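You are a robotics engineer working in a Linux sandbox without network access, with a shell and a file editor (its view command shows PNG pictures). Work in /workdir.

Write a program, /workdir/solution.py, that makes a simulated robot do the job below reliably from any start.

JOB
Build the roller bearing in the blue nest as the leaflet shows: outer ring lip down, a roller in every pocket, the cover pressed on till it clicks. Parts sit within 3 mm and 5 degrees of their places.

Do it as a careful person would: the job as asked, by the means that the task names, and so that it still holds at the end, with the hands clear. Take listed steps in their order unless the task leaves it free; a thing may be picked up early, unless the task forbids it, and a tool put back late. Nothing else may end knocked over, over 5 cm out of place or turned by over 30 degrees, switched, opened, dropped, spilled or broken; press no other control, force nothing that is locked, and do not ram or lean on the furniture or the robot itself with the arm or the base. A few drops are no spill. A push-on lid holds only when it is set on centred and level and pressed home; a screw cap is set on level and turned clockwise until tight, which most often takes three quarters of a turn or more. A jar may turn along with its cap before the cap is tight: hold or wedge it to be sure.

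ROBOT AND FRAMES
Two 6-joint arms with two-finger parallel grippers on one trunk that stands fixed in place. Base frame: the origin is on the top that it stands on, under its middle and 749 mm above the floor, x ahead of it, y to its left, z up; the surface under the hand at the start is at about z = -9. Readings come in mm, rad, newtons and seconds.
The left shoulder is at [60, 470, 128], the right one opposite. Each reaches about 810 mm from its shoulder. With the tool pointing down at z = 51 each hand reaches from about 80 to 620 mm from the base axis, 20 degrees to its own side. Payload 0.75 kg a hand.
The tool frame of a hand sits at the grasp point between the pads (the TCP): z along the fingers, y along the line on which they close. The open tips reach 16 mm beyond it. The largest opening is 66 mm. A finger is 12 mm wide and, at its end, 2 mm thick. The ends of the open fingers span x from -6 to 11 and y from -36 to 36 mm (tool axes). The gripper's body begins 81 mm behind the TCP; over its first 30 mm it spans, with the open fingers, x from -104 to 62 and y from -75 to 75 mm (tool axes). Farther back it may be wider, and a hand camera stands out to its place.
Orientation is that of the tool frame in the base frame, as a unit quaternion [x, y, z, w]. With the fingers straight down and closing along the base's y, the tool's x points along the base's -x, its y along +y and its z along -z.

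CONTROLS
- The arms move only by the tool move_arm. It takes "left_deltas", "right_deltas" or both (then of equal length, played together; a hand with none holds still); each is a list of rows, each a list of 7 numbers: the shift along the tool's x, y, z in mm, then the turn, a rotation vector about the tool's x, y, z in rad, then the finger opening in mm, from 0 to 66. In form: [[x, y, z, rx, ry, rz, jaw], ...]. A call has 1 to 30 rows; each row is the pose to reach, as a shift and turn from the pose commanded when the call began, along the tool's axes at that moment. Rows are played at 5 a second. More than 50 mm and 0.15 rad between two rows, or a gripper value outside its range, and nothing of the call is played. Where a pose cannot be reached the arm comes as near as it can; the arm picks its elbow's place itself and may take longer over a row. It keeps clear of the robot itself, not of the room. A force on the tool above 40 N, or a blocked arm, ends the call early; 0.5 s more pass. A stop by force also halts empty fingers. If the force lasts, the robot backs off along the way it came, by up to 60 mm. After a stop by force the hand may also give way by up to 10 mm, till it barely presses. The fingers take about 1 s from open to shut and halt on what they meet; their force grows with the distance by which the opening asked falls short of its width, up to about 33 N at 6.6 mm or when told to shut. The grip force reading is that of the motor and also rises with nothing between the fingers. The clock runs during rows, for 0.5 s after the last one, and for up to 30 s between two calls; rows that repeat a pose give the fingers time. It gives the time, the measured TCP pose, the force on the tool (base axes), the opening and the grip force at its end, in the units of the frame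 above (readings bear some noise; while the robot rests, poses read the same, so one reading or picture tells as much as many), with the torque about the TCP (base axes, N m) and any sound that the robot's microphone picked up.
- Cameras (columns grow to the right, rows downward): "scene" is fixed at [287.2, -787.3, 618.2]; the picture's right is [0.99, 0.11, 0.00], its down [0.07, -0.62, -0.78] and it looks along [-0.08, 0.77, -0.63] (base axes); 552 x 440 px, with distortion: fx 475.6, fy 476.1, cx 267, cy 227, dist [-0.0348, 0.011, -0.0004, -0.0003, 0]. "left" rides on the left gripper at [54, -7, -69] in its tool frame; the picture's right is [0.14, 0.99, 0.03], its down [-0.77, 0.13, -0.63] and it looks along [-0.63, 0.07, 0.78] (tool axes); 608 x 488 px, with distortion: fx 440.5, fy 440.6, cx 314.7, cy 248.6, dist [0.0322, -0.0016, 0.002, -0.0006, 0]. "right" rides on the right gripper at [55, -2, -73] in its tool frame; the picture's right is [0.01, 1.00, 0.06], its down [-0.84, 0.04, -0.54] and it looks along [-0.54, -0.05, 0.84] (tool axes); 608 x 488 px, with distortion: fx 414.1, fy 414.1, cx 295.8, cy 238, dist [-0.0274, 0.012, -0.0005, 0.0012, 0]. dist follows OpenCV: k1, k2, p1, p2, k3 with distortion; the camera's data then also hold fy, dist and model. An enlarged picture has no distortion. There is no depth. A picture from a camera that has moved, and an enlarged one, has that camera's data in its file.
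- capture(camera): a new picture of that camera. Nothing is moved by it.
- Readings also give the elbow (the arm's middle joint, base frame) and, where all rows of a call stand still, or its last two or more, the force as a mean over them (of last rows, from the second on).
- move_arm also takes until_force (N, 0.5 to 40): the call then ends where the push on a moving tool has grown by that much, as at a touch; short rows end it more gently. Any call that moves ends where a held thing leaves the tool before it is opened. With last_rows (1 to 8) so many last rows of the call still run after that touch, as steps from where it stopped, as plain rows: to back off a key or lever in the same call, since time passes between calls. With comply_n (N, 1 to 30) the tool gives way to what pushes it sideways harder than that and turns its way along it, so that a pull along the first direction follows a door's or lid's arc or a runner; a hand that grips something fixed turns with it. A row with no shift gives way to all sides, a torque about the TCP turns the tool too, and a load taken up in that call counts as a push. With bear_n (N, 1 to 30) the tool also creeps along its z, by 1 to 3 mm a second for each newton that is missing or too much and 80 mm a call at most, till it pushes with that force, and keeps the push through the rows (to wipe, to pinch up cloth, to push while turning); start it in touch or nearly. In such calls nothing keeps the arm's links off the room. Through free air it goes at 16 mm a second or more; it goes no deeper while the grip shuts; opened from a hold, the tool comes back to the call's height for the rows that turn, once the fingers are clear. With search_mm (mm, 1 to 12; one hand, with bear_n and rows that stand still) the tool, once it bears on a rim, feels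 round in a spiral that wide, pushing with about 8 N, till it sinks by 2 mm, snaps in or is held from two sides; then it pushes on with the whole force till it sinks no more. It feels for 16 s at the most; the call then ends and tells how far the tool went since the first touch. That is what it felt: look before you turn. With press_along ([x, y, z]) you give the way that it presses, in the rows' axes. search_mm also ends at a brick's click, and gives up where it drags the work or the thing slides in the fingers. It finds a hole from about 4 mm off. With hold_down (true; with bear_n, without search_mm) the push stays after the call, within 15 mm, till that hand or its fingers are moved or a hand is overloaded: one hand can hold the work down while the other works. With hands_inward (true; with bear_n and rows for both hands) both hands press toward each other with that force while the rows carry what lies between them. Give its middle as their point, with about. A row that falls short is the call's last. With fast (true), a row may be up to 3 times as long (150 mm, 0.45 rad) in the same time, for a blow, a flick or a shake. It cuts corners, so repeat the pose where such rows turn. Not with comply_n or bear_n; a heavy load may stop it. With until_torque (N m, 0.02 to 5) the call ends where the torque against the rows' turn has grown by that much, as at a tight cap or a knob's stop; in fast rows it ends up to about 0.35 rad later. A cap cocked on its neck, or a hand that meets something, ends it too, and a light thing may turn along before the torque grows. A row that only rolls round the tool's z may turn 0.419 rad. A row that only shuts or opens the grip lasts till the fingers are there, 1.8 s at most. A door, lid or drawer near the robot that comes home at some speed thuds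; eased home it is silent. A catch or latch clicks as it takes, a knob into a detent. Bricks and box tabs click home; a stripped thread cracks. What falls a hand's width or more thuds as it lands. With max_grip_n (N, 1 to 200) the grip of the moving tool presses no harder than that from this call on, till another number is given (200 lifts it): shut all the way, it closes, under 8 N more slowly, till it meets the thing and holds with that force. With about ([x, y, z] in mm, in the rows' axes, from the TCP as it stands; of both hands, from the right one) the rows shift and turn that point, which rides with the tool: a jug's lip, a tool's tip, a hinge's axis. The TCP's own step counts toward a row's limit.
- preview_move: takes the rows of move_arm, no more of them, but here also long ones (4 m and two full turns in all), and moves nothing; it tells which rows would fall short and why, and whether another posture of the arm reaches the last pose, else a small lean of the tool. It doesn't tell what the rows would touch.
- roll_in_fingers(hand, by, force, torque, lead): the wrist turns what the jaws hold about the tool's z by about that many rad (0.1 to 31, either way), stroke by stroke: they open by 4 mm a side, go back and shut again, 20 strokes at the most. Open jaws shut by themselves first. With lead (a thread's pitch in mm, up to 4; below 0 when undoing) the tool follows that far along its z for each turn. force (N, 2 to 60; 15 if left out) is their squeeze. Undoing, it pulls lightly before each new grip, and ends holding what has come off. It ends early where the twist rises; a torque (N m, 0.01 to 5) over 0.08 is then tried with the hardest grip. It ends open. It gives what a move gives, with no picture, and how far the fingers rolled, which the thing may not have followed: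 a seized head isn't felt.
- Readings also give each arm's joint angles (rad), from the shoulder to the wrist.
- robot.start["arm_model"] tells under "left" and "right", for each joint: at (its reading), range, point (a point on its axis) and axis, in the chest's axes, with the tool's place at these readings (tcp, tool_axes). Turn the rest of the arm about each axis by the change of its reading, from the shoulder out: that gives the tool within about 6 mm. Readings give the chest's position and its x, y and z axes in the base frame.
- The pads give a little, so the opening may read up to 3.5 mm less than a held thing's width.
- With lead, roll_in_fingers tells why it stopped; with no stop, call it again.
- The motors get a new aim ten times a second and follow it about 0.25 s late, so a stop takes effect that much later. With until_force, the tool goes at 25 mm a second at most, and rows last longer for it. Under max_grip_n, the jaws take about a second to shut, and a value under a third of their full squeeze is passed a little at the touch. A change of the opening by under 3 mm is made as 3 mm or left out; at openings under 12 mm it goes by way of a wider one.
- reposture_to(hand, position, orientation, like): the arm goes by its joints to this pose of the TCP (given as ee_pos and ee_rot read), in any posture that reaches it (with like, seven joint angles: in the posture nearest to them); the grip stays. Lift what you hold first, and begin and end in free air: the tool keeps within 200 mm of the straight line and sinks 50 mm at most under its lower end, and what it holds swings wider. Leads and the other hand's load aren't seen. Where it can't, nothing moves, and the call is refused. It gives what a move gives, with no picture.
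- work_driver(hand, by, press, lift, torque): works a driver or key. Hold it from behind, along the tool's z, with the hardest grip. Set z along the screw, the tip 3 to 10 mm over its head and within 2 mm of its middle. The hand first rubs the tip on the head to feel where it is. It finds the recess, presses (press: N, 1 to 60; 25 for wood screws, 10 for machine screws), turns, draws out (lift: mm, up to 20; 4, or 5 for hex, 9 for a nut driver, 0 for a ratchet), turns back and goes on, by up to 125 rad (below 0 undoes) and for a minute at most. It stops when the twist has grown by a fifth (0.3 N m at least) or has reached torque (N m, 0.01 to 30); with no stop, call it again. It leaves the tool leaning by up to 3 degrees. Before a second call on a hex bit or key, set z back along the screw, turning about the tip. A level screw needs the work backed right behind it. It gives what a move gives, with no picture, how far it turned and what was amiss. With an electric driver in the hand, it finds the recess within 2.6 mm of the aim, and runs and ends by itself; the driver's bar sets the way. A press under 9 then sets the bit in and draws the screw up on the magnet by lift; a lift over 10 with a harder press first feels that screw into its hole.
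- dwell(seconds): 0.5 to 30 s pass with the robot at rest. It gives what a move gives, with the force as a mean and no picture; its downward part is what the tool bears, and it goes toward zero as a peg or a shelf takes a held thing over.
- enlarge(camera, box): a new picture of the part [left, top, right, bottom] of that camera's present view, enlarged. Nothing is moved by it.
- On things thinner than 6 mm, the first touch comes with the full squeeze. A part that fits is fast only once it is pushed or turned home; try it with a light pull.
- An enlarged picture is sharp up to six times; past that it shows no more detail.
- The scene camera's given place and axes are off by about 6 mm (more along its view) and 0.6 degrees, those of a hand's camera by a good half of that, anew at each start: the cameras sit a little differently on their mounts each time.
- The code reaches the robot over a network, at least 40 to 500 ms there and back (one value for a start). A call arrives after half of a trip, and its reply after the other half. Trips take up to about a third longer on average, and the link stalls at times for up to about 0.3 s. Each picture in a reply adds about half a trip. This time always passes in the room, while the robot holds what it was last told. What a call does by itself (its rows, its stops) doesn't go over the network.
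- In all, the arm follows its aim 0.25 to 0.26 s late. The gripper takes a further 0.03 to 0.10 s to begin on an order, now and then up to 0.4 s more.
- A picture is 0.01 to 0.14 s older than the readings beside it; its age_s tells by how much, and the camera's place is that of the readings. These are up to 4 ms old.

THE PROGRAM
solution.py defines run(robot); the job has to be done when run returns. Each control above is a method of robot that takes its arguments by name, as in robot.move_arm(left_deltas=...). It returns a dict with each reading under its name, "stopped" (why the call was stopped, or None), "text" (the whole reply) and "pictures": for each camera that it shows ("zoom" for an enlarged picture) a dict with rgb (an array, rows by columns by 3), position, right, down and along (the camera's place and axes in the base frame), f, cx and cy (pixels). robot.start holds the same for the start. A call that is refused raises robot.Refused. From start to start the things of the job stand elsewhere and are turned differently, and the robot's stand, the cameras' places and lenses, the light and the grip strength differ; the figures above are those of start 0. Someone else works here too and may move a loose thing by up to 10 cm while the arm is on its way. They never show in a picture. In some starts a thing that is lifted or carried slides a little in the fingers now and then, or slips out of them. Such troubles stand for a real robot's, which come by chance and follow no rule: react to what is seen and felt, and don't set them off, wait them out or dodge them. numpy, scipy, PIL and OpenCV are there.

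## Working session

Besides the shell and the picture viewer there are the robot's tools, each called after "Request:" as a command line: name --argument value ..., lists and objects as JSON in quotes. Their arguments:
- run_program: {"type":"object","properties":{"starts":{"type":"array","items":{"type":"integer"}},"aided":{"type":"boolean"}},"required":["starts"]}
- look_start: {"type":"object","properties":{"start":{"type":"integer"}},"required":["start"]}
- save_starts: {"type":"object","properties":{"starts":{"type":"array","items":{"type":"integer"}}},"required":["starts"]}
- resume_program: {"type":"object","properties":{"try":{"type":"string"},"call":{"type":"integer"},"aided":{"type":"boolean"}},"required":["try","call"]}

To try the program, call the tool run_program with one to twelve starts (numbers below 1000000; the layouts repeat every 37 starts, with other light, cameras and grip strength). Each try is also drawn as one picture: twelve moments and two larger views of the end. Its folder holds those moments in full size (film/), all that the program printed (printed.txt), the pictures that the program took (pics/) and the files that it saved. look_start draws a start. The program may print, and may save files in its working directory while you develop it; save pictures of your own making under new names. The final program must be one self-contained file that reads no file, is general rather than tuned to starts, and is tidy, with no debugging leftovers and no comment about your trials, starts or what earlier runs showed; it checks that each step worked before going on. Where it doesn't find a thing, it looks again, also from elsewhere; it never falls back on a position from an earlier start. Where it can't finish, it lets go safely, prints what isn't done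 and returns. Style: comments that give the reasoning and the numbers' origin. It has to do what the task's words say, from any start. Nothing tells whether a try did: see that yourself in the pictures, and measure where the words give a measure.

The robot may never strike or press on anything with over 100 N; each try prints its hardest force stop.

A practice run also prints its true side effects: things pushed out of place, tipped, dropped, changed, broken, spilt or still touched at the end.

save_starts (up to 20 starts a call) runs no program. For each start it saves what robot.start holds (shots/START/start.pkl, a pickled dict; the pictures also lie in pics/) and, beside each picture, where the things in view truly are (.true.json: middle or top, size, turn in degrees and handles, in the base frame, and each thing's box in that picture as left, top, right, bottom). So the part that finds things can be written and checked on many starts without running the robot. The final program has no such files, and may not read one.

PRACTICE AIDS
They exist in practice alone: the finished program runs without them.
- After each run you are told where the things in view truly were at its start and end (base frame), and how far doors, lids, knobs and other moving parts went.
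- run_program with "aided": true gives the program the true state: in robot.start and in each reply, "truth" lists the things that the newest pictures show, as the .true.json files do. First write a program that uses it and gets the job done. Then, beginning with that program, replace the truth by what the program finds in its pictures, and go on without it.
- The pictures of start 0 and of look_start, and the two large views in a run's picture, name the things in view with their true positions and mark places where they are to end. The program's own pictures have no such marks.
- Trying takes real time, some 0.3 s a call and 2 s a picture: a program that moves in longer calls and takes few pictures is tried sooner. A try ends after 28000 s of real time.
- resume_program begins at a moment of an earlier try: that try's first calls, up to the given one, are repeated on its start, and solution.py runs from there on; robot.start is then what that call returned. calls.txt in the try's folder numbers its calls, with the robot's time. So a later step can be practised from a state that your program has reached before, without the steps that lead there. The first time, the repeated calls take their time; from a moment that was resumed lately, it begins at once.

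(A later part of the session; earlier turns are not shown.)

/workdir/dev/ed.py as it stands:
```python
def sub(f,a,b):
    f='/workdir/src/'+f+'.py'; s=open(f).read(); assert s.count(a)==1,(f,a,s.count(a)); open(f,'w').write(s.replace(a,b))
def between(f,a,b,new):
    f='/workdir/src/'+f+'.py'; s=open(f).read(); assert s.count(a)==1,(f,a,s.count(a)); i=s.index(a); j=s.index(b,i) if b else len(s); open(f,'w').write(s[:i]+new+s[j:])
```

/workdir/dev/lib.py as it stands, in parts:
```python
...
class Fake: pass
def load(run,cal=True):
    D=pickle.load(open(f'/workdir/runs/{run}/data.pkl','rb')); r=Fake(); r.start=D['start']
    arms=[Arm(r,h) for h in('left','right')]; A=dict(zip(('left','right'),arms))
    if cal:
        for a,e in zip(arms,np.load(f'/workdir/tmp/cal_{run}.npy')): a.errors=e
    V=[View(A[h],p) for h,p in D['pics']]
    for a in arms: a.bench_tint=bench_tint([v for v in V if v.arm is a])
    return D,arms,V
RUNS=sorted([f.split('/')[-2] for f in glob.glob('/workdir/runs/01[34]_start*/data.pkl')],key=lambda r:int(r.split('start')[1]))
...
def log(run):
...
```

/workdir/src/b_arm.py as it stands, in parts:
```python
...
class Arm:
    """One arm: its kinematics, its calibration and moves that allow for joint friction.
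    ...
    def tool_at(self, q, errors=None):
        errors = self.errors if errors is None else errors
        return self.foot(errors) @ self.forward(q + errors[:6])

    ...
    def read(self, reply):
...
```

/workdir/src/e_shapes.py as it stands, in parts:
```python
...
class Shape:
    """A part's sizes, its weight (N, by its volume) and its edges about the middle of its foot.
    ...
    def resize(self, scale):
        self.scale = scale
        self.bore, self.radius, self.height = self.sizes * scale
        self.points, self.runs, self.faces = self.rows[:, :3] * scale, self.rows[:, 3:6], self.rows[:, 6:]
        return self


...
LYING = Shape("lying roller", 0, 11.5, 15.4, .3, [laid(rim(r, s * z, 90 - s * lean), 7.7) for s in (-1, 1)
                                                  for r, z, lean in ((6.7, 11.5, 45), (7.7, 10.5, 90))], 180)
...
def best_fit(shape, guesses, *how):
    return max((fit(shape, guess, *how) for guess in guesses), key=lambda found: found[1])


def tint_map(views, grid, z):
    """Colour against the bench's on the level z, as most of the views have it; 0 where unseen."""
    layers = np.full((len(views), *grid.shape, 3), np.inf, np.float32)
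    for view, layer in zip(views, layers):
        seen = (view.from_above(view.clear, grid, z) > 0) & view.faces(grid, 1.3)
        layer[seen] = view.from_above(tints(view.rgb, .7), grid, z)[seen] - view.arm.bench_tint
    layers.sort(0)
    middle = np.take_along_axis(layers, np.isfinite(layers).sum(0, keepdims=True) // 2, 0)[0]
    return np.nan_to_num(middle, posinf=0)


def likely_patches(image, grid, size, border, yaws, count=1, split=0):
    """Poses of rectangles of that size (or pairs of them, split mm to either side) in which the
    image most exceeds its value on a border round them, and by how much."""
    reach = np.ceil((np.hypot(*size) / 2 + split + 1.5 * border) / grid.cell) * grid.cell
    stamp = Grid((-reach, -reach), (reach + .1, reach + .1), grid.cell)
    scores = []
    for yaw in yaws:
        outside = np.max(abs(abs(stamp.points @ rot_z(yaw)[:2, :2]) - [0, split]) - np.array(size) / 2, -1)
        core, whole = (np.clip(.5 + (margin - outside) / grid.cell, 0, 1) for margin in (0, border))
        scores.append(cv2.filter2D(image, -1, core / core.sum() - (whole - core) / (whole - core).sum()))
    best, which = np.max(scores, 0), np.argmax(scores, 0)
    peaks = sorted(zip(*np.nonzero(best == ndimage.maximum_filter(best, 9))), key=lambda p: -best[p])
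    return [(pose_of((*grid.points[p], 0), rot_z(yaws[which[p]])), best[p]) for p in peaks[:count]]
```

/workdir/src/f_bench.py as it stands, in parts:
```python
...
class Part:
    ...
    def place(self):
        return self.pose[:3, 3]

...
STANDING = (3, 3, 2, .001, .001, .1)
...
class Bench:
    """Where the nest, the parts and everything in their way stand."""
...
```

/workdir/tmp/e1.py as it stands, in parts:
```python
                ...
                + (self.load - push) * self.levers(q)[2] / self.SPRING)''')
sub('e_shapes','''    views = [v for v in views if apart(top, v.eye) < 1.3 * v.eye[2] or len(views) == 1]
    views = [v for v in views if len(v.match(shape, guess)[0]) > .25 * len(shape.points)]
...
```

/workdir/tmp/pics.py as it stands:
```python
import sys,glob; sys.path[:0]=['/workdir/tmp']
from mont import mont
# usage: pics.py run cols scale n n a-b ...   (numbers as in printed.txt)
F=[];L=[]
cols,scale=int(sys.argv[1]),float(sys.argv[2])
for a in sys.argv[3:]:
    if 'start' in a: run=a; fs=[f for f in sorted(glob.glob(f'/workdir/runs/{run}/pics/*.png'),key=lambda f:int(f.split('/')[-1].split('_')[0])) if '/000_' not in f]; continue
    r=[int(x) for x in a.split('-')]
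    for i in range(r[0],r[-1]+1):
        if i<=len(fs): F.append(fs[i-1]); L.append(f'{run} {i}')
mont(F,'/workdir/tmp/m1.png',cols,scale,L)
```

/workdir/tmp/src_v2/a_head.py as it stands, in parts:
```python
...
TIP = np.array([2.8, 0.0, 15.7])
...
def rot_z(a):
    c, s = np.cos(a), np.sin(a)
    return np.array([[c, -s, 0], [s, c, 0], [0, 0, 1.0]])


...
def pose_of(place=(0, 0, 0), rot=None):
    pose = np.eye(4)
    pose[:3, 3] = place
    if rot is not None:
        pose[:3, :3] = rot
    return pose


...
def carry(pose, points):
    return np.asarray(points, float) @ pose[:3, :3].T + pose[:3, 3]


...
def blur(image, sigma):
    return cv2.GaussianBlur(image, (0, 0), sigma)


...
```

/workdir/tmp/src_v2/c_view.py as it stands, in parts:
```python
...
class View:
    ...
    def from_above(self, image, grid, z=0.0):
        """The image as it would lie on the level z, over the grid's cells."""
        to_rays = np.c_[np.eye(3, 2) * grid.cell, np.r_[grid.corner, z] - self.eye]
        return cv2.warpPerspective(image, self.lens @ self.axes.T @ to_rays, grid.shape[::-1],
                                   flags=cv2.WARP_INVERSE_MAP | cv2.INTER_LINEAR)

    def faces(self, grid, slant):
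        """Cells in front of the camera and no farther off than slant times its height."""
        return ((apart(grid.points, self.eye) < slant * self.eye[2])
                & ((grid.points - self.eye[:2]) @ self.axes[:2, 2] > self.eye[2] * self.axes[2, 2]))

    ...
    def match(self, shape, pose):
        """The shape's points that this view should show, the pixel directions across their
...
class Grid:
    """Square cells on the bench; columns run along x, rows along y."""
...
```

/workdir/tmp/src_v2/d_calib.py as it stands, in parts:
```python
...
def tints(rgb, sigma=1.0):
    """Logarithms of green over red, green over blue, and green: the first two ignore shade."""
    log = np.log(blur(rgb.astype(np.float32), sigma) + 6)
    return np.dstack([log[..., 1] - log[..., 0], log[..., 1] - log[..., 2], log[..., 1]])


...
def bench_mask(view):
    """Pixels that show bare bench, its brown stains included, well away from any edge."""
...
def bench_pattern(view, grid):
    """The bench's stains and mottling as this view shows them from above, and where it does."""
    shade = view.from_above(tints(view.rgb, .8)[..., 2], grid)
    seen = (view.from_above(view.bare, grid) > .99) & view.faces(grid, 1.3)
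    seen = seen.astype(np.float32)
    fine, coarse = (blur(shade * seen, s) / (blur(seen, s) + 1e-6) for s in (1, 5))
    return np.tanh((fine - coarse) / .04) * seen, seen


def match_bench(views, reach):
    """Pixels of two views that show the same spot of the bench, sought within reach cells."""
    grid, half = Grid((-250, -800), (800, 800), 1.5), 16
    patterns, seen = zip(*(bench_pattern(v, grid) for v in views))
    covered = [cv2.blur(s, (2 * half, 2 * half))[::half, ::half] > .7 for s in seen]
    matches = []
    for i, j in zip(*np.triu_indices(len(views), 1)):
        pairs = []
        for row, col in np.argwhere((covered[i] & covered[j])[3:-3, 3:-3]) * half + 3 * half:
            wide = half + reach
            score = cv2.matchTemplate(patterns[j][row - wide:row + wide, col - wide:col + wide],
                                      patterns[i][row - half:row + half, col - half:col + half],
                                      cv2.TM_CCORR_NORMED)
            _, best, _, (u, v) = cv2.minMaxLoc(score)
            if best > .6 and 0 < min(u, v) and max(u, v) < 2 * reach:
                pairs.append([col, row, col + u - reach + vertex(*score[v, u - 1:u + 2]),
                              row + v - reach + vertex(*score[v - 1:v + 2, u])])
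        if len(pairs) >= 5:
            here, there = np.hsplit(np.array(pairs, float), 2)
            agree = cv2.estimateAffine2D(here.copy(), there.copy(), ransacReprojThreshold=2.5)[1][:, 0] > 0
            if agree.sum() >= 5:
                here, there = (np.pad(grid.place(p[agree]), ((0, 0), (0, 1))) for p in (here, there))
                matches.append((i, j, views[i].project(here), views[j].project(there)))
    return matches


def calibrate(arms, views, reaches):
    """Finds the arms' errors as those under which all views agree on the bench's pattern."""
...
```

Request:
run_program --starts '[0,1,5,12,16,24,31,34,35]'

```text
start 0: the program ran to its end; ended at 748 s after 461 calls; force stops 0; side effects: none; picture: runs/020_start0/film.png
truly, at the start (base frame, mm): 
truly, at the end (base frame, mm): 
The bearing is built.
fitted 14 click True circles 2 presses 1 stops 0

start 1: the program did not end by itself; ended at 179 s after 98 calls; force stops 0; side effects: none; picture: runs/020_start1/film.png
truly, at the start (base frame, mm): 
truly, at the end (base frame, mm):

start 5: the program ran to its end; ended at 834 s after 455 calls; force stops 0; side effects: none; picture: runs/020_start5/film.png
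truly, at the start (base frame, mm): 
truly, at the end (base frame, mm): 
The bearing is built.
fitted 14 click True circles 2 presses 0 stops 0
 50 the outer ring slipped out of the fingers
 72 the roller is not where it was seen

start 12: the program ran to its end; ended at 886 s after 567 calls; force stops 0; side effects: none; picture: runs/020_start12/film.png
truly, at the start (base frame, mm): 
truly, at the end (base frame, mm): 
The bearing is built.
fitted 14 click True circles 2 presses 0 stops 0
 50 the outer ring slipped out of the fingers
 66 the roller slipped out of the fingers
138 the inner ring slipped out of the fingers

start 16: the program ran to its end; ended at 1242 s after 724 calls; force stops 0; side effects: none; picture: runs/020_start16/film.png
truly, at the start (base frame, mm): 
truly, at the end (base frame, mm): 
The bearing is built.
fitted 14 click True circles 3 presses 0 stops 0
 62 the roller slipped out of the fingers
 69 the roller slipped out of the fingers
 77 the lying roller slipped out of the fingers
 85 the roller is not where it was seen
 96 the roller slipped out of the fingers
103 the fingers do not get round the lying roller
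149 the roller slipped out of the fingers

start 24: the program ran to its end; ended at 801 s after 442 calls; force stops 0; side effects: none; picture: runs/020_start24/film.png
truly, at the start (base frame, mm): 
truly, at the end (base frame, mm): 
The bearing is built.
fitted 14 click True circles 2 presses 0 stops 0

start 31: the program ran to its end; ended at 658 s after 436 calls; force stops 0; side effects: none; picture: runs/020_start31/film.png
truly, at the start (base frame, mm): 
truly, at the end (base frame, mm): 
The bearing is built.
fitted 14 click True circles 2 presses 0 stops 0

start 34: the program ran to its end; ended at 728 s after 440 calls; force stops 0; side effects: none; picture: runs/020_start34/film.png
truly, at the start (base frame, mm): 
truly, at the end (base frame, mm): 
The bearing is built.
fitted 14 click True circles 1 presses 0 stops 0
 54 the outer ring is not where it was seen

start 35: the program ran to its end; ended at 978 s after 508 calls; force stops 21, the hardest at 64 N; side effects: none; picture: runs/020_start35/film.png
truly, at the start (base frame, mm): 
truly, at the end (base frame, mm): 
Stopped because the arm's way is blocked. Not done: 3 x roller, 1 x cover, 1 x inner ring, the click.
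fitted 9 click False circles 3 presses 0 stops 21
 50 the outer ring slipped out of the fingers
 75 the roller slipped out of the fingers
 96 the lying roller is not where it was seen
103 the lying roller is not where it was seen
110 the lying roller is not where it was seen
118 the lying roller is not where it was seen
124 the arm's way is blocked
130 the arm's way is blocked
```

```bash
cd /workdir; ls runs/020_start1; cat runs/020_start1/printed.txt | tail -5; tail -5 runs/020_start1/calls.txt | cut -c1-200; tail -8 runs/020_start1/notes.txt | cut -c1-150; echo; awk '$1>=88' runs/020_start35/notes.txt | grep -v "over\|lower\|grip\|shut" | cut -c1-150 | head -70
```

```text
calls.txt
film
film.png
notes.txt
pics
printed.txt
solution.py
94 167.0 s move_arm
95 167.3 s capture
96 172.4 s move_arm
97 172.7 s capture
98 178.6 s move_arm
 46 found outer ring [58.0 145.4 0.4] 0.66
 46 found cover [353.6 263.7 11.0] 0.76
 46 found cage [191.5 334.0 0.7] 0.57
 46 found inner ring [249.4 174.1 0.1] 0.64

 88   bearing [0.0 0.1 0.5]
 88   inspect [0.0 0.2 0.3] 0.01 0.76
 88   pockets 6 [-78 -11 -27 76 -39 68 76 75 72 69]
 88 TAKE roller [415.0 -275.1 0.8] -> [226.9 -41.7 15.7] right 2.36 lean 0.00 roll [-27.00 6.00]
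 89   see [0.3 0.1 -0.0] 0.87
 90   hold 14.30 [-0.5 0.1 -0.1 -0.2 0.5 -0.0] 0.82 [-0.7 0.2 0.3 -0.6 0.9 0.0] 0.82
 90   nest [0.0 0.1 0.2] 0.71
 91   bearing [0.2 -0.2 0.9]
 91   inspect [0.0 0.1 0.0] 0.01 0.79
 91   pockets 7 [-63 -13 -16 74 70 70 71 72 77 73]
 91 upright costs 144.29
 91 TAKE lying roller [352.3 -55.6 -0.6] -> [140.0 -240.0 0.0] right 3.88 lean 12.00 roll [68.00 -4.00]
 92   see [0.8 0.3 0.0] 0.68
 92   put down [0.4 1.5 -0.6 0.3 -0.2 0.1]
 95 found lying roller [139.9 -239.4 -1.1] 0.55
 95 upright costs inf
 95 TAKE lying roller [139.9 -239.4 -1.1] -> [120.0 -300.0 0.0] right 1.22 lean 0.00 roll [-3.00 -3.00]
 96   see [0.2 0.7 0.0] 0.55
 96 TROUBLE the lying roller is not where it was seen
101   way [12 12 12 12 8.55]
102 found lying roller [139.8 -113.0 -1.1] 0.51
102 found lying roller [265.9 -145.3 -0.9] 0.42
102 found lying roller [140.0 -240.0 0.1] 0.39
102 found roller [197.4 -139.5 -0.1] 0.34
102 upright costs 16.07
102 TAKE lying roller [139.8 -113.0 -1.1] -> [120.0 -320.0 11.2] right 16.07 lean 42.00 roll [129.00 -10.00]
103   see [1.7 -1.1 0.0] 0.51
103 TROUBLE the lying roller is not where it was seen
107   way [9.44 -6.19 -6.19 -20.85 -21.24]
108   way [-3.91 -3.92 -9.18 -20.72 -20.84]
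109 found lying roller [139.9 -113.1 -2.9] 0.37
109 upright costs 38.36
109 TAKE lying roller [265.9 -145.3 -0.9] -> [140.0 -240.0 0.0] right 9.23 lean 12.00 roll [-31.00 -4.00]
110   see [-0.1 0.4 -0.0] 0.45
110 TROUBLE the lying roller is not where it was seen
111   bearing [-0.2 0.2 -0.0]
111   pockets 7 [-39 3 -26 76 78 81 69 53 60 62]
117 found lying roller [139.9 -239.1 -1.1] 0.36
117 upright costs 36.06
117 TAKE lying roller [460.1 579.5 0.3] -> [120.0 -40.0 0.0] left 9.00 lean 12.00 roll [-24.00 -71.00]
118   see [2.2 0.1 -0.0] 0.44
118 TROUBLE the lying roller is not where it was seen
124 found roller [544.1 730.0 15.1] 0.39
124 TAKE roller [544.1 730.0 15.1] -> [263.9 -24.6 15.6] left 4.92 lean 12.00 roll [-1.00 3.00]
124    ! left stopped in row 13 (left hand): the force on the tool passed its limit at 40 N (the readings are from after the stop); the commanded pose
124    ! left stopped in row 4 (left hand): the force on the tool passed its limit at 53 N (the readings are from after the stop); the commanded pose 
124    ! left stopped in row 6 (left hand): the force on the tool passed its limit at 44 N (the readings are from after the stop); the commanded pose 
124 TROUBLE the arm's way is blocked
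128   way [6.16 -4.90 -5.23 -11.12 -11.55]
130 found roller [549.9 756.0 11.4] 0.37
130 found roller [587.1 810.4 -0.2] 0.34
130 TAKE roller [549.9 756.0 11.4] -> [263.9 -24.6 15.6] left 6.09 lean 24.00 roll [-5.00 5.00]
130    ! left stopped in row 11 (left hand): the force on the tool passed its limit at 43 N (the readings are from after the stop); the commanded pose
130    ! left stopped in row 4 (left hand): the force on the tool passed its limit at 57 N (the readings are from after the stop); the commanded pose 
130    ! left stopped in row 5 (left hand): the force on the tool passed its limit at 49 N (the readings are from after the stop); the commanded pose 
130 TROUBLE the arm's way is blocked
134   way [6.10 -4.01 -4.10 -9.35 -9.38]
136 found roller [552.5 722.9 2.6] 0.38
136 found roller [546.1 753.4 15.8] 0.33
136 TAKE roller [552.5 722.9 2.6] -> [263.9 -24.6 15.6] left 5.73 lean 12.00 roll [32.00 3.00]
137   see [-1.2 0.9 -0.0] 0.05
137 TROUBLE the roller is not where it was seen
137    ! left stopped in row 5 (left hand): the force on the tool passed its limit at 59 N (the readings are from after the stop); the commanded pose 
137    ! left stopped in row 4 (left hand): the force on the tool passed its limit at 42 N (the readings are from after the stop); the commanded pose 
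137    ! left stopped in row 6 (left hand): the force on the tool passed its limit at 40 N (the readings are from after the stop); the commanded pose 
137 TROUBLE the arm's way is blocked
137    ! left stopped in row 3 (left hand): the force on the tool passed its limit at 50 N (the readings are from after the stop); the commanded pose 
137    ! left stopped in row 4 (left hand): the force on the tool passed its limit at 43 N (the readings are from after the stop); the commanded pose 
137    ! left stopped in row 6 (left hand): the force on the tool passed its limit at 40 N (the readings are from after the stop); the commanded pose 
137 TROUBLE the arm's way is blocked
```

View /workdir/runs/020_start35/film.png

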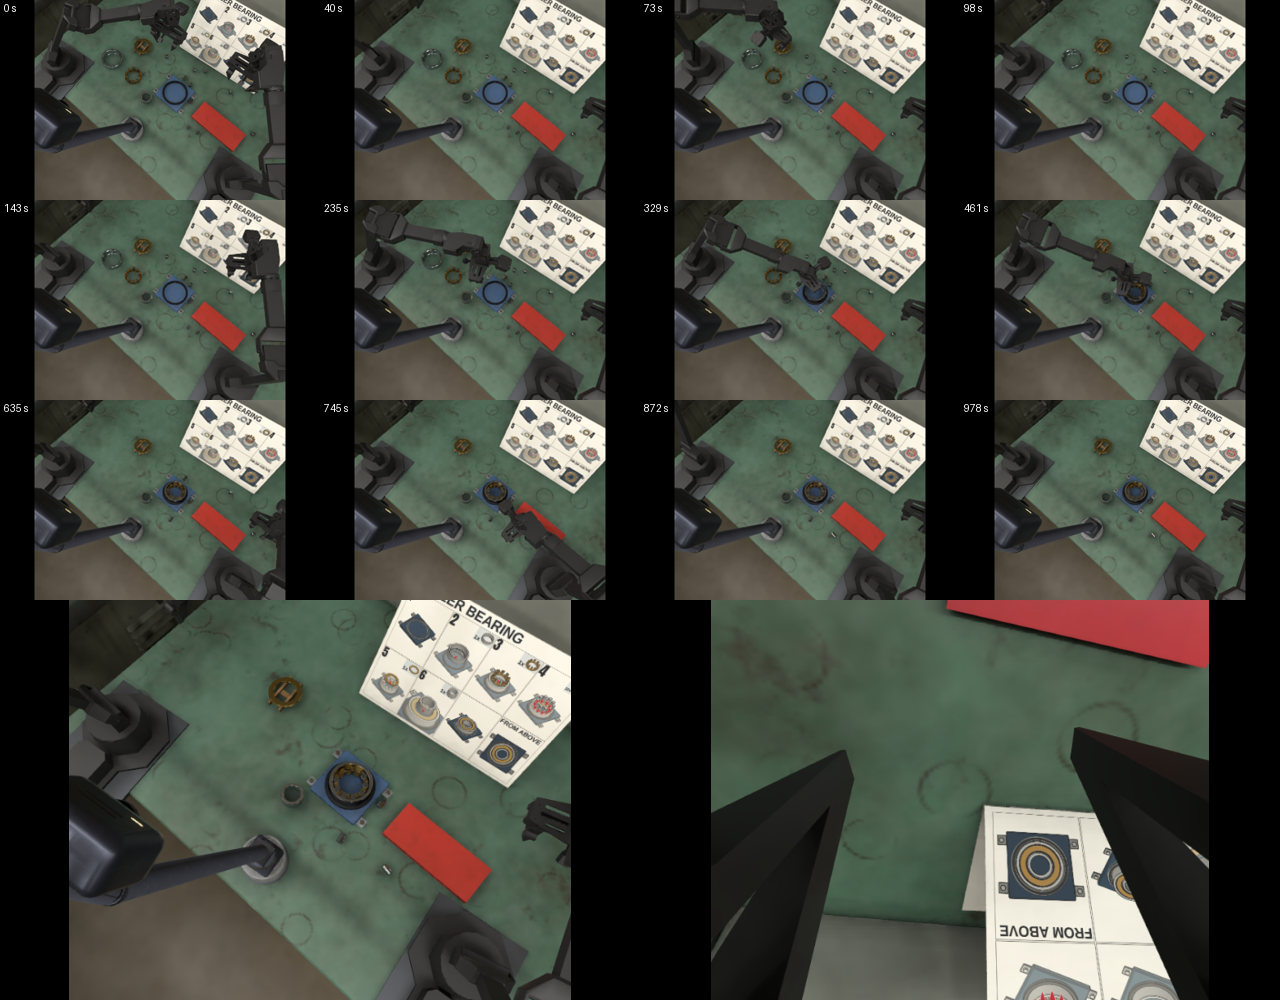

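```bash
cd /workdir && python3 tmp/pics.py 4 0.7 020_start35 92 96 103 110 118 137 020_start16 77 103; ls runs/020_start1/pics | head -8; cat runs/020_start1/pics/$(ls runs/020_start1/pics | grep json | tail -1); free -g; awk '$1>=62 && $1<=125' runs/020_start16/notes.txt | grep -v "over\|lower\|pockets\|bearing\|inspect\|nest\|hold" | cut -c1-130
```

```text
000_left.json
000_left.png
000_right.json
000_right.png
000_scene.json
000_scene.png
005_left.json
005_left.png
{"position": [284.3, -88.5, 235.8], "right": [0.9997, 0.0034, 0.0252], "down": [-0.0122, -0.8049, 0.5932], "along": [0.0223, -0.5933, -0.8046], "f": 459.7, "cx": 322.2, "cy": 254.6, "fy": 460.7, "dist": [0.0055, -0.0025, -0.0003, 0.0004, 0], "model": "radial", "age_s": 0.045}               total        used        free      shared  buff/cache   available
Mem:               3           0           3           0           0           3
Swap:              0           0           0
 62   see [0.4 0.4 0.0] 0.87
 62   at grip [-0.3 -0.2 -1.1 0.2 -0.1 0.3]
 62   shut -1.39
 62    ! right stopped in row 6 (right hand): the held thing left the tool; the commanded pose is now the measured one
 62 TROUBLE the roller slipped out of the fingers
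 68 found roller [221.3 -130.1 0.0] 0.76
 68 found roller [118.2 -233.5 -0.2] 0.64
 68 found roller [182.3 -173.1 -0.2] 0.64
 68 found lying roller [179.9 -105.4 -0.5] 0.53
 68 TAKE roller [221.3 -130.1 0.0] -> [294.4 -23.0 15.8] right 3.39 lean 12.00 roll [2.00 11.00]
 69   see [0.4 0.2 0.0] 0.87
 69   at grip [-0.1 -0.0 0.3 -0.1 0.1 0.0]
 69   shut -1.39
 69    ! right stopped in row 6 (right hand): the held thing left the tool; the commanded pose is now the measured one
 69 TROUBLE the roller slipped out of the fingers
 76 found inner ring [379.3 99.6 0.3] 0.82
 76 found roller [171.8 66.4 0.4] 0.71
 76 found roller [414.9 -136.7 -0.2] 0.66
 76 found lying roller [180.0 -105.2 -0.7] 0.53
 76 found lying roller [285.2 20.4 11.3] 0.48
 76 upright costs 88.24
 76 TAKE lying roller [285.2 20.4 11.3] -> [160.0 0.0 0.0] right 20.72 lean 12.00 roll [-14.00 7.00]
 77   see [-0.1 -0.4 0.0] 0.61
 77   at grip [-0.1 -0.8 -0.0 -0.1 0.1 -0.1]
 77   shut -0.93
 77    ! right stopped in row 6 (right hand): the held thing left the tool; the commanded pose is now the measured one
 77 TROUBLE the lying roller slipped out of the fingers
 84 found inner ring [379.1 99.8 0.2] 0.83
 84 found roller [171.9 66.3 0.3] 0.70
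 84 found lying roller [180.0 -105.1 -0.0] 0.52
 84 found roller [289.1 26.9 1.2] 0.33
 84 TAKE roller [289.1 26.9 1.2] -> [294.5 -22.8 15.8] right 13.71 lean 24.00 roll [-12.00 -15.00]
 85   see [-1.0 -0.7 0.0] 0.31
 85 TROUBLE the roller is not where it was seen
 92 found inner ring [379.1 99.8 0.2] 0.79
 92 found roller [172.0 66.1 0.5] 0.77
 92 found roller [415.2 -136.7 -0.4] 0.76
 92 found lying roller [179.5 -104.4 -1.0] 0.53
 92 TAKE roller [172.0 66.1 0.5] -> [274.4 43.5 15.8] left 2.40 lean 0.00 roll [-1.00 4.00]
 93   see [0.1 0.1 0.0] 0.86
 93   at grip [0.4 -0.8 0.9 -0.2 -0.2 0.2]
 93   shut -1.69
 95 TAKE roller [415.2 -136.7 -0.4] -> [294.2 -21.5 15.8] right 3.40 lean 12.00 roll [-3.00 11.00]
 96   see [0.5 0.3 0.0] 0.85
 96   at grip [0.4 0.4 -1.3 -0.0 0.0 0.2]
 96   shut -1.39
 96    ! right stopped in row 7 (right hand): the held thing left the tool; the commanded pose is now the measured one
 96 TROUBLE the roller slipped out of the fingers
102 found roller [480.8 -154.7 0.8] 0.73
102 found roller [452.5 -221.2 0.2] 0.70
102 found lying roller [282.1 16.0 9.9] 0.58
102 found lying roller [485.2 -119.9 0.6] 0.57
102 upright costs 81.24
102 TAKE lying roller [282.1 16.0 9.9] -> [220.0 160.0 0.0] left 22.00 lean -12.00 roll [45.00 3.00]
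103   see [-0.1 0.5 0.0] 0.66
103   at grip [-0.2 -2.2 3.7 -0.4 0.1 0.4]
103 TROUBLE the fingers do not get round the lying roller
110 found inner ring [379.2 99.7 0.3] 0.80
110 found lying roller [281.8 16.1 11.9] 0.42
110 found lying roller [180.1 -105.9 -0.7] 0.40
110 upright costs 71.47
110 TAKE lying roller [281.8 16.1 11.9] -> [220.0 160.0 0.0] left 26.54 lean -12.00 roll [50.00 3.00]
111   see [0.3 0.2 0.0] 0.68
111   at grip [-0.2 -0.8 1.7 -0.0 0.2 0.4]
111   shut -1.39
111   put down [-0.2 -0.8 -0.7 0.3 0.0 0.1]
114 found lying roller [220.3 158.4 1.3] 0.53
114 TAKE roller [480.8 -154.7 0.8] -> [293.8 -21.1 15.8] right 4.83 lean 12.00 roll [-11.00 -10.00]
115   see [0.2 -0.1 0.0] 0.86
115   at grip [0.2 0.3 0.5 0.1 -0.1 0.3]
115   shut -1.39
117 TAKE roller [452.5 -221.2 0.2] -> [250.6 13.5 15.8] right 3.45 lean 12.00 roll [-5.00 -0.00]
118   see [0.5 0.1 0.0] 0.81
118   at grip [-0.4 0.6 -0.7 -0.0 0.1 -0.0]
118   shut -1.69
120 TAKE roller [118.2 -233.5 -0.2] -> [311.9 -10.9 15.9] right 3.51 lean 12.00 roll [6.00 -11.00]
121   see [0.6 0.6 0.0] 0.87
121   at grip [0.3 -0.8 -1.0 -0.3 0.1 0.1]
121   shut -1.39
123 TAKE roller [182.3 -173.1 -0.2] -> [257.7 32.2 15.8] right 4.21 lean 12.00 roll [7.00 -2.00]
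124   see [0.6 0.5 0.0] 0.87
124   at grip [0.3 -0.2 -0.3 0.1 -0.1 -0.1]
124   shut -1.39
```

View /workdir/tmp/m1.png

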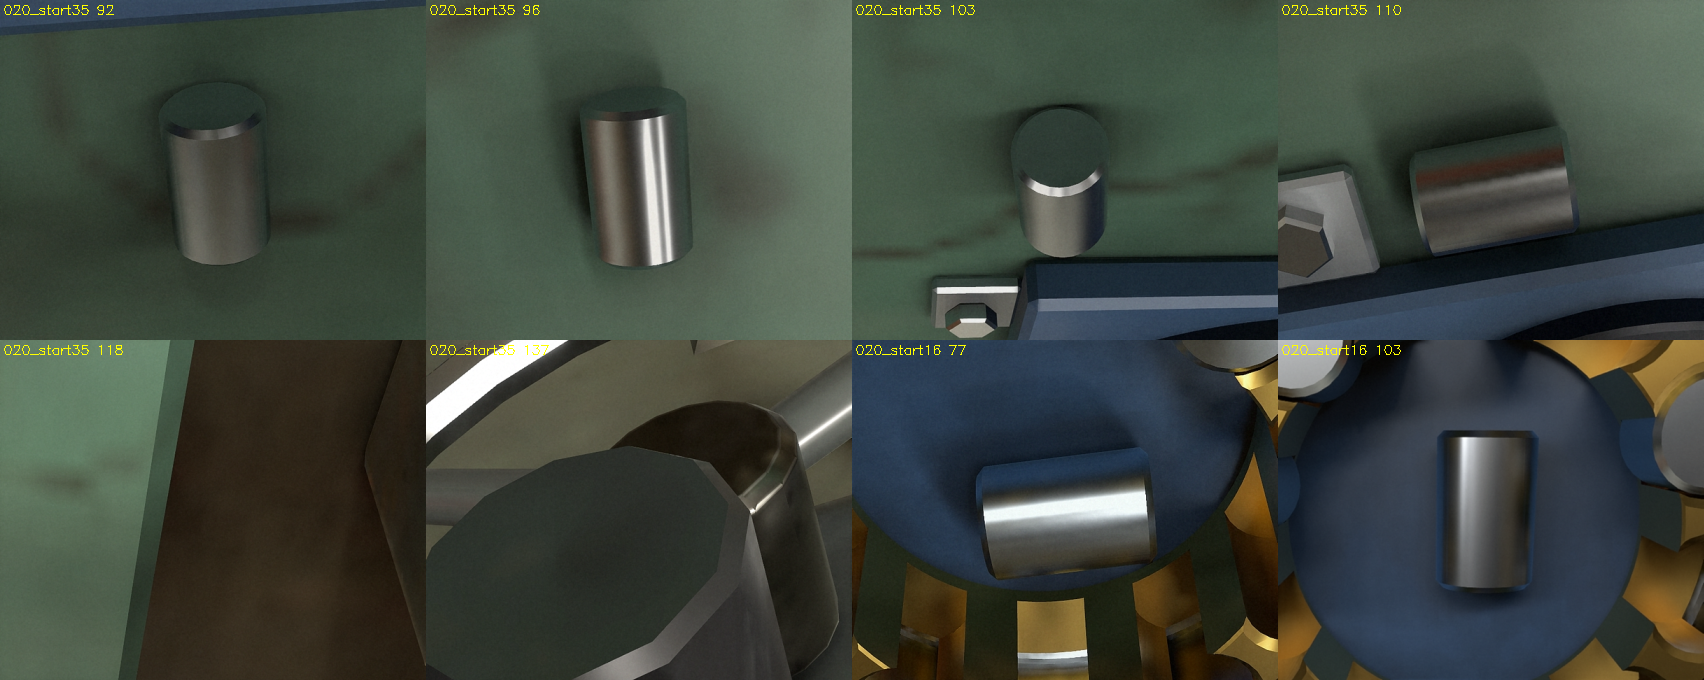

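```bash
cd /workdir && for r in 020_start16 020_start12 020_start5 020_start35; do python3 - $r <<'E'
import sys; sys.path[:0]=['/workdir/dev']
from lib import *
import re
D=pickle.load(open(f'/workdir/runs/{sys.argv[1]}/log.pkl','rb')); r=Fake(); r.start=D['start']; A={h:Arm(r,h) for h in('left','right')}
for a,e in zip(A.values(),D['errors']): a.errors=e
S_=D['sends']
for i,(h,n,q,w,f,t) in enumerate(S_):
    if 'left the tool' in t:
        print(sys.argv[1],n,' | '.join('%s t%s w%.0f'%(carry(A[s[0]].tool_at(s[2]),TIP).round().astype(int).tolist(),re.search(r'time_s: ([\d.]+)',s[5])[1],s[3]) for s in S_[i-3:i+1]))
E
done
python3 - <<'E'
import json,glob,numpy as np,collections
R=collections.defaultdict(list)
for f in glob.glob('/workdir/shots/*/pics/*.true.json')+glob.glob('/workdir/shots/*/*.true.json'):
    d=json.load(open(f))
    for t in (d if isinstance(d,list) else d.get('things',[])):
        R[t['name'].rstrip('0123456789 _')].append(t.get('middle',t.get('top')))
for k,v in R.items():
    v=np.array([x for x in v if x is not None],float)
    if len(v): print(k,len(v),v.min(0),v.max(0))
E
python3 - <<'E'
import sys,resource; sys.path[:0]=['/workdir/dev']
from lib import *
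m=lambda:print(resource.getrusage(0).ru_maxrss//1000,'MB',round(time.time()-t0),'s')
t0=time.time()
D,arms,V=load(RUNS[1]); m()
for v in V: v.bare=bench_mask(v)
calibrate(arms,V,(4,)); m()
B=Bench(arms,V); m()
E
```

```text
020_start16 62 [165, -108, 14] t346.2 w29 | [165, -108, 14] t347.5 w29 | [165, -107, 15] t349.0 w14 | [164, -106, 75] t351.6 w0
020_start16 69 [222, -130, 15] t389.4 w29 | [223, -130, 15] t390.9 w14 | [222, -130, 75] t393.0 w14 | [295, -22, 74] t395.5 w0
020_start16 77 [285, 19, 16] t437.3 w36 | [285, 19, 16] t438.6 w35 | [285, 19, 16] t440.1 w22 | [284, 19, 64] t442.5 w0
020_start16 96 [415, -137, 13] t546.0 w28 | [416, -136, 13] t547.4 w28 | [417, -135, 13] t548.7 w14 | [418, -134, 75] t551.0 w0
020_start16 149 [162, -11, 34] t1047.0 w29 | [162, -11, 17] t1048.7 w29 | [162, -9, 14] t1050.0 w14 | [162, -9, 76] t1052.5 w0
020_start12 50 [211, 293, 39] t204.6 w21 | [210, 293, 13] t206.4 w21 | [210, 294, 13] t207.7 w8 | [209, 289, 75] t209.9 w0
020_start12 66 [379, -432, 32] t337.1 w28 | [381, -433, 16] t338.5 w28 | [381, -432, 15] t339.8 w14 | [381, -432, 74] t342.1 w0
020_start12 138 [374, 24, 24] t825.2 w66 | [373, 24, 23] t826.4 w66 | [372, 24, 22] t827.8 w54 | [374, 26, 90] t830.1 w0
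020_start5 50 [395, 170, 42] t239.9 w20 | [395, 171, 14] t241.9 w20 | [395, 171, 13] t243.4 w8 | [396, 170, 80] t245.8 w0
020_start35 50 [251, 333, 12] t247.4 w21 | [251, 333, 13] t248.9 w21 | [251, 333, 13] t250.6 w7 | [251, 333, 74] t253.6 w0
020_start35 75 [159, -249, 14] t553.8 w29 | [158, -250, 14] t555.3 w14 | [158, -251, 72] t557.6 w14 | [223, -65, 72] t560.6 w0
169 MB 0 s
504 MB 5 s
919 MB 21 s
```

```bash
cd /workdir && cat > tmp/ly.py <<'E'
import sys,re; sys.path[:0]=['/workdir/dev']
from lib import *
rows=LYING.rows
VAR=[Shape('l',0,11.5,15.4,.3,[rows[rows[:,2]>z]],180) for z in (-1,7,9,11)]
for run in sys.argv[1:]:
    D=log(run); L=open(f'/workdir/runs/{run}/notes.txt').read().split('\n')
    for s in VAR: s.resize(D['scale'])
    for i,l in enumerate(L):
        m=re.match(r' *(\d+) (TAKE|found) lying roller \[(.*?)\]',l)
        if not m: continue
        n=int(m[1]); p=np.array(m[3].split(),float)
        if m[2]=='TAKE': V=[D['view'](n+1)]; sp=(3,3,.02,.001,.001,.1)
        else:
            prev=max([int(x[:3]) for x in L[:i] if int(x[:3])<n and 'way' not in x]+[0]); V=[D['view'](k) for k in range(prev+1,n+1)]; sp=STANDING
        G=[pose_of(p,rot_z(np.radians(a))) for a in range(0,180,10)]
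        o=[best_fit(s,G,V,sp) for s in VAR]
        print(run[4:],n,m[2],p,*['%.2f (%.1f %.1f %.1f)'%(u,*(q[:3,3]-p)) for q,u in o])
E
python3 tmp/ly.py 020_start35 020_start16 020_start12 019_start22; ls shots | head -3; ls shots/0 shots/0/pics | head -20
```

```text
start35 46 found [352.2 -55.6  -0.2] 0.67 (-0.1 -0.1 0.1) 0.68 (0.0 -0.1 0.2) 0.69 (0.0 -0.1 0.2) 0.67 (0.4 0.1 -0.2)
start35 46 found [ 265.6 -143.1   -1.1] 0.53 (-0.0 0.0 -0.0) 0.56 (0.2 0.0 0.2) 0.58 (0.2 0.1 0.2) 0.64 (0.3 -0.1 -0.1)
start35 46 found [460.1 579.5   0.3] 0.39 (0.7 0.1 -0.4) 0.41 (-2.8 -0.1 -1.4) 0.34 (-1.3 -0.3 -0.7) 0.34 (-1.5 -0.1 -0.6)
start35 46 found [431.9 579.5  10.5] 0.37 (0.4 0.9 -2.8) 0.35 (-0.0 -0.5 -0.1) 0.39 (-0.5 -0.4 -0.4) 0.43 (-0.7 -0.4 -0.4)
start35 82 found [352.3 -55.6  -0.6] 0.59 (-0.0 0.0 -0.1) 0.59 (0.1 0.0 0.1) 0.60 (0.1 0.1 0.2) 0.59 (-0.2 -0.4 0.7)
start35 82 found [ 140.7 -114.5   -0.5] 0.55 (-0.2 -0.2 -0.2) 0.55 (-0.5 -0.3 1.3) 0.52 (-0.1 0.0 0.1) 0.55 (-0.1 0.0 0.2)
start35 82 found [ 265.3 -142.5   -0.6] 0.51 (0.3 -0.7 -0.1) 0.61 (0.6 -0.7 -0.3) 0.63 (0.7 -1.0 -0.4) 0.68 (0.6 -1.3 -0.5)
start35 91 TAKE [352.3 -55.6  -0.6] 0.69 (0.8 0.3 0.0) 0.65 (0.9 0.2 0.0) 0.69 (0.9 0.1 0.0) 0.71 (0.9 0.2 0.0)
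start35 95 found [ 139.9 -239.4   -1.1] 0.56 (-0.0 0.1 0.1) 0.66 (-0.0 0.1 0.3) 0.66 (0.1 0.1 0.3) 0.70 (0.0 0.1 0.1)
start35 95 TAKE [ 139.9 -239.4   -1.1] 0.56 (0.7 0.0 0.0) 0.57 (0.1 0.8 0.0) 0.65 (0.2 0.8 -0.0) 0.67 (0.1 0.8 0.0)
start35 102 found [ 139.8 -113.    -1.1] 0.54 (0.0 0.2 -0.3) 0.52 (0.2 0.2 -0.9) 0.48 (0.5 1.1 -2.4) 0.48 (0.4 0.4 -2.2)
start35 102 found [ 265.9 -145.3   -0.9] 0.46 (0.6 1.4 -0.6) 0.53 (0.3 1.4 -0.2) 0.54 (0.3 1.2 -0.2) 0.56 (0.3 1.7 -0.2)
start35 102 found [ 140.  -240.     0.1] 0.59 (0.1 0.2 -0.7) 0.57 (0.1 0.4 -0.3) 0.56 (0.0 0.3 -0.3) 0.57 (0.4 0.1 0.1)
start35 102 TAKE [ 139.8 -113.    -1.1] 0.60 (1.4 1.3 0.0) 0.35 (2.0 -1.8 0.0) 0.42 (1.6 1.1 0.0) 0.44 (-6.7 2.6 -0.0)
start35 109 found [ 139.9 -113.1   -2.9] 0.54 (0.1 0.2 -1.2) 0.52 (0.3 0.5 -2.0) 0.52 (0.3 0.8 -1.9) 0.54 (0.3 1.6 -1.9)
start35 109 TAKE [ 265.9 -145.3   -0.9] 0.62 (0.1 1.9 -0.0) 0.61 (0.0 1.4 -0.0) 0.62 (-0.0 1.3 -0.0) 0.59 (-0.2 0.3 -0.0)
start35 117 found [ 139.9 -239.1   -1.1] 0.52 (-0.0 0.1 -0.1) 0.48 (0.1 -0.3 1.3) 0.50 (0.5 -0.5 1.4) 0.56 (1.3 -0.7 1.2)
start35 117 TAKE [460.1 579.5   0.3] 0.45 (0.7 0.2 0.0) 0.34 (-1.8 -0.2 0.0) 0.37 (-1.8 -0.2 0.0) 0.33 (2.3 -0.8 -0.0)
start16 68 found [ 179.9 -105.4   -0.5] 0.54 (-0.0 0.0 0.1) 0.52 (-0.0 0.1 0.5) 0.53 (0.0 0.1 0.4) 0.59 (-0.1 0.6 0.8)
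start16 76 found [ 180.  -105.2   -0.7] 0.53 (-0.1 0.3 -0.2) 0.53 (0.2 0.1 0.3) 0.56 (0.2 0.0 0.4) 0.56 (0.2 -0.1 0.5)
start16 76 found [285.2  20.4  11.3] 0.51 (0.3 -0.5 -1.1) 0.57 (0.2 -0.3 -1.1) 0.58 (0.1 -0.4 -1.0) 0.58 (0.1 -0.7 -1.0)
start16 76 TAKE [285.2  20.4  11.3] 0.70 (1.0 2.0 -0.0) 0.64 (1.1 2.6 -0.0) 0.70 (0.4 1.7 -0.0) 0.61 (0.4 -0.1 -0.0)
start16 84 found [ 180.  -105.1   -0. ] 0.52 (-0.0 0.1 0.0) 0.49 (0.2 -0.1 -0.0) 0.51 (0.2 -0.4 0.1) 0.53 (0.3 -0.1 -0.1)
start16 92 found [ 179.5 -104.4   -1. ] 0.55 (0.1 0.1 -0.9) 0.53 (0.3 -0.2 -0.6) 0.54 (0.4 -0.0 -0.8) 0.54 (0.5 -0.7 -0.3)
start16 102 found [282.1  16.    9.9] 0.57 (-0.1 -0.0 -0.8) 0.57 (-0.4 -0.9 -1.8) 0.56 (-0.4 -0.6 -1.9) 0.55 (-1.2 -0.9 -0.6)
start16 102 found [ 485.2 -119.9    0.6] 0.58 (-0.0 -0.2 0.2) 0.50 (0.1 -0.1 0.3) 0.53 (0.1 -0.1 0.3) 0.55 (0.2 -0.3 0.3)
start16 102 TAKE [282.1  16.    9.9] 0.75 (-0.3 -0.7 -0.0) 0.75 (-0.3 -0.6 -0.0) 0.74 (-0.3 -0.7 -0.0) 0.71 (-0.3 -0.6 -0.0)
start16 110 found [281.8  16.1  11.9] 0.43 (-0.0 -0.3 -0.2) 0.53 (-0.1 -0.5 -0.0) 0.56 (-0.1 -0.4 0.0) 0.60 (-0.2 -0.2 0.1)
start16 110 found [ 180.1 -105.9   -0.7] 0.43 (0.1 -0.6 -0.3) 0.48 (0.1 0.0 0.1) 0.50 (0.2 0.1 0.1) 0.53 (0.1 0.2 0.2)
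start16 110 TAKE [281.8  16.1  11.9] 0.73 (0.1 -0.9 0.0) 0.71 (0.1 -0.8 0.0) 0.72 (-0.1 -1.7 0.0) 0.70 (-0.2 -2.4 0.0)
start16 114 found [220.3 158.4   1.3] 0.54 (0.0 0.1 0.2) 0.53 (0.4 -0.1 -0.4) 0.54 (0.2 -0.2 -0.3) 0.61 (0.4 -0.0 -0.3)
start16 126 TAKE [ 485.2 -119.9    0.6] 0.72 (-0.4 1.4 0.0) 0.65 (0.9 -3.7 0.0) 0.72 (0.4 -0.3 0.0) 0.68 (0.3 0.1 0.0)
start16 133 TAKE [220.3 158.4   1.3] 0.78 (-0.9 0.4 -0.0) 0.65 (-0.8 0.6 -0.0) 0.70 (-0.7 0.7 -0.0) 0.65 (-0.9 0.5 -0.0)
start16 140 TAKE [ 180.1 -105.9   -0.7] 0.64 (0.6 0.2 0.0) 0.64 (0.7 0.2 0.0) 0.66 (0.7 0.2 0.0) 0.68 (0.7 0.4 -0.0)
start16 144 found [159.7   1.2  -0.3] 0.59 (0.0 -0.0 -0.0) 0.68 (0.1 -0.1 -0.0) 0.66 (0.1 -0.1 -0.0) 0.71 (0.1 -0.1 -0.0)
start16 144 TAKE [159.7   1.2  -0.3] 0.65 (1.6 0.2 0.0) 0.48 (2.2 0.7 -0.0) 0.47 (3.3 -0.5 -0.0) 0.44 (3.8 -0.8 0.0)
start16 155 found [80.5 58.2 -0.5] 0.51 (-0.0 0.0 -0.0) 0.45 (-0.0 -0.0 0.2) 0.44 (-0.1 -0.0 0.3) 0.46 (-0.3 -0.1 0.0)
start16 155 TAKE [80.5 58.2 -0.5] 0.78 (1.2 -0.9 0.0) 0.67 (1.1 -1.2 0.0) 0.70 (1.2 -1.2 0.0) 0.65 (0.6 -1.2 0.0)
start12 126 found [ 379.6 -367.8   -0.3] 0.45 (0.1 -0.3 -0.8) 0.48 (-0.2 -0.3 -0.7) 0.48 (-0.2 -0.4 -0.9) 0.49 (-0.8 -0.1 -0.8)
start12 126 found [529.2 567.4   0. ] 0.41 (-0.2 1.6 0.2) 0.45 (-0.1 1.7 0.2) 0.36 (-3.1 1.0 -0.5) 0.44 (-3.3 0.9 -0.5)
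start12 126 TAKE [ 379.6 -367.8   -0.3] 0.79 (-0.5 -0.3 0.0) 0.67 (-0.5 -0.2 0.0) 0.65 (-0.4 -0.2 0.0) 0.59 (-0.7 -0.2 -0.0)
start22 94 found [ 353.3 -207.1    0.5] 0.51 (-0.1 -0.3 0.0) 0.49 (0.0 -0.8 0.1) 0.51 (0.3 0.0 -0.4) 0.47 (0.4 0.1 -0.6)
start22 94 found [224.6 -90.6  12.9] 0.45 (-0.1 -0.6 -0.2) 0.33 (2.6 -2.9 -0.5) 0.44 (5.7 -4.3 -0.8) 0.52 (4.6 -3.9 -0.7)
start22 106 TAKE [ 353.3 -207.1    0.5] 0.74 (0.8 -0.5 -0.0) 0.72 (0.8 -0.4 -0.0) 0.70 (0.8 -0.3 -0.0) 0.68 (0.9 -0.1 -0.0)
0
1
10
shots/0:
pics
start.pkl

shots/0/pics:
000_left.json
000_left.png
000_right.json
000_right.png
000_scene.json
000_scene.png
```

```bash
cd /workdir && cat > tmp/e2.py <<'E'
import sys; sys.path[:0]=['/workdir/dev']
from ed import *
between('e_shapes','def tint_map(','def likely_patches(','''def tint_map(views, grid, z):
    """Colour against the bench's on the level z, as most of the views have it; 0 where unseen."""
    # Whole hundredths keep the stack of views small.
    layers, count = np.full((len(views), *grid.shape, 3), 127, np.int8), 0
    for view, layer in zip(views, layers):
        seen = (view.from_above(view.clear, grid, z) > 0) & view.faces(grid, 1.3)
        tint = view.from_above(tints(view.rgb, .7), grid, z)[seen] - view.arm.bench_tint
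        layer[seen], count = np.clip(np.round(100 * tint), -127, 127), count + seen
    layers.sort(0)
    return np.take_along_axis(layers, count[None, ..., None] // 2, 0)[0] * np.float32(count[..., None] > 0) / 100


''')
sub('d_calib','''    return np.tanh((fine - coarse) / .04) * seen, seen
''','''    return np.tanh((fine - coarse) / .04) * seen, seen > 0
''')
sub('d_calib','cv2.blur(s, (2 * half','cv2.blur(np.float32(s), (2 * half')
E
python3 tmp/e2.py; cat > tmp/area.py <<'E'
import sys,resource; sys.path[:0]=['/workdir/dev']
from lib import *
I=[]
for run in RUNS[:18]:
    D,arms,V=load(run); grid=Grid((-200,-760),(800,760),2.0)
    tint=tint_map(V,grid,0)
    green=(abs(tint[...,0]+.05)<.25)&(abs(tint[...,1])<.16)&(abs(tint[...,2])<.6)&tint.any(-1)
    lab,n=ndimage.label(ndimage.binary_opening(green,iterations=6)); big=lab==np.argmax(np.bincount(lab.ravel())[1:])+1
    hull=cv2.convexHull(np.argwhere(big)[:,::-1].astype(np.int32))
    im=np.uint8(np.dstack([green*90,big*120+green*90,tint.any(-1)*70])); cv2.polylines(im,[hull],True,(0,0,255),2)
    P=grid.place(hull[:,0]); print(run,P.min(0),P.max(0))
    I.append(cv2.resize(im,None,fx=.5,fy=.5,interpolation=cv2.INTER_AREA))
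cv2.imwrite('/workdir/tmp/m1.png',np.vstack([np.hstack(I[i:i+6]) for i in (0,6,12)]))
E
python3 tmp/area.py
```

```text
013_start0 [-200. -760.] [798. 646.]
013_start1 [-200. -692.] [798. 640.]
013_start5 [-200. -760.] [798. 752.]
013_start6 [-200. -704.] [798. 758.]
013_start7 [-200. -692.] [798. 712.]
013_start12 [-200. -760.] [798. 544.]
013_start13 [-200. -760.] [798. 758.]
013_start16 [-200. -760.] [798. 678.]
013_start17 [-200. -760.] [798. 668.]
013_start20 [-200. -760.] [798. 582.]
014_start22 [-200. -734.] [778. 654.]
014_start24 [-200. -760.] [768. 728.]
013_start28 [-200. -760.] [798. 606.]
014_start31 [-200. -684.] [778. 652.]
013_start33 [ -84. -748.] [798. 582.]
014_start34 [-200. -704.] [774. 722.]
014_start35 [-200. -754.] [768. 618.]
014_start38 [-200. -760.] [770. 636.]
```

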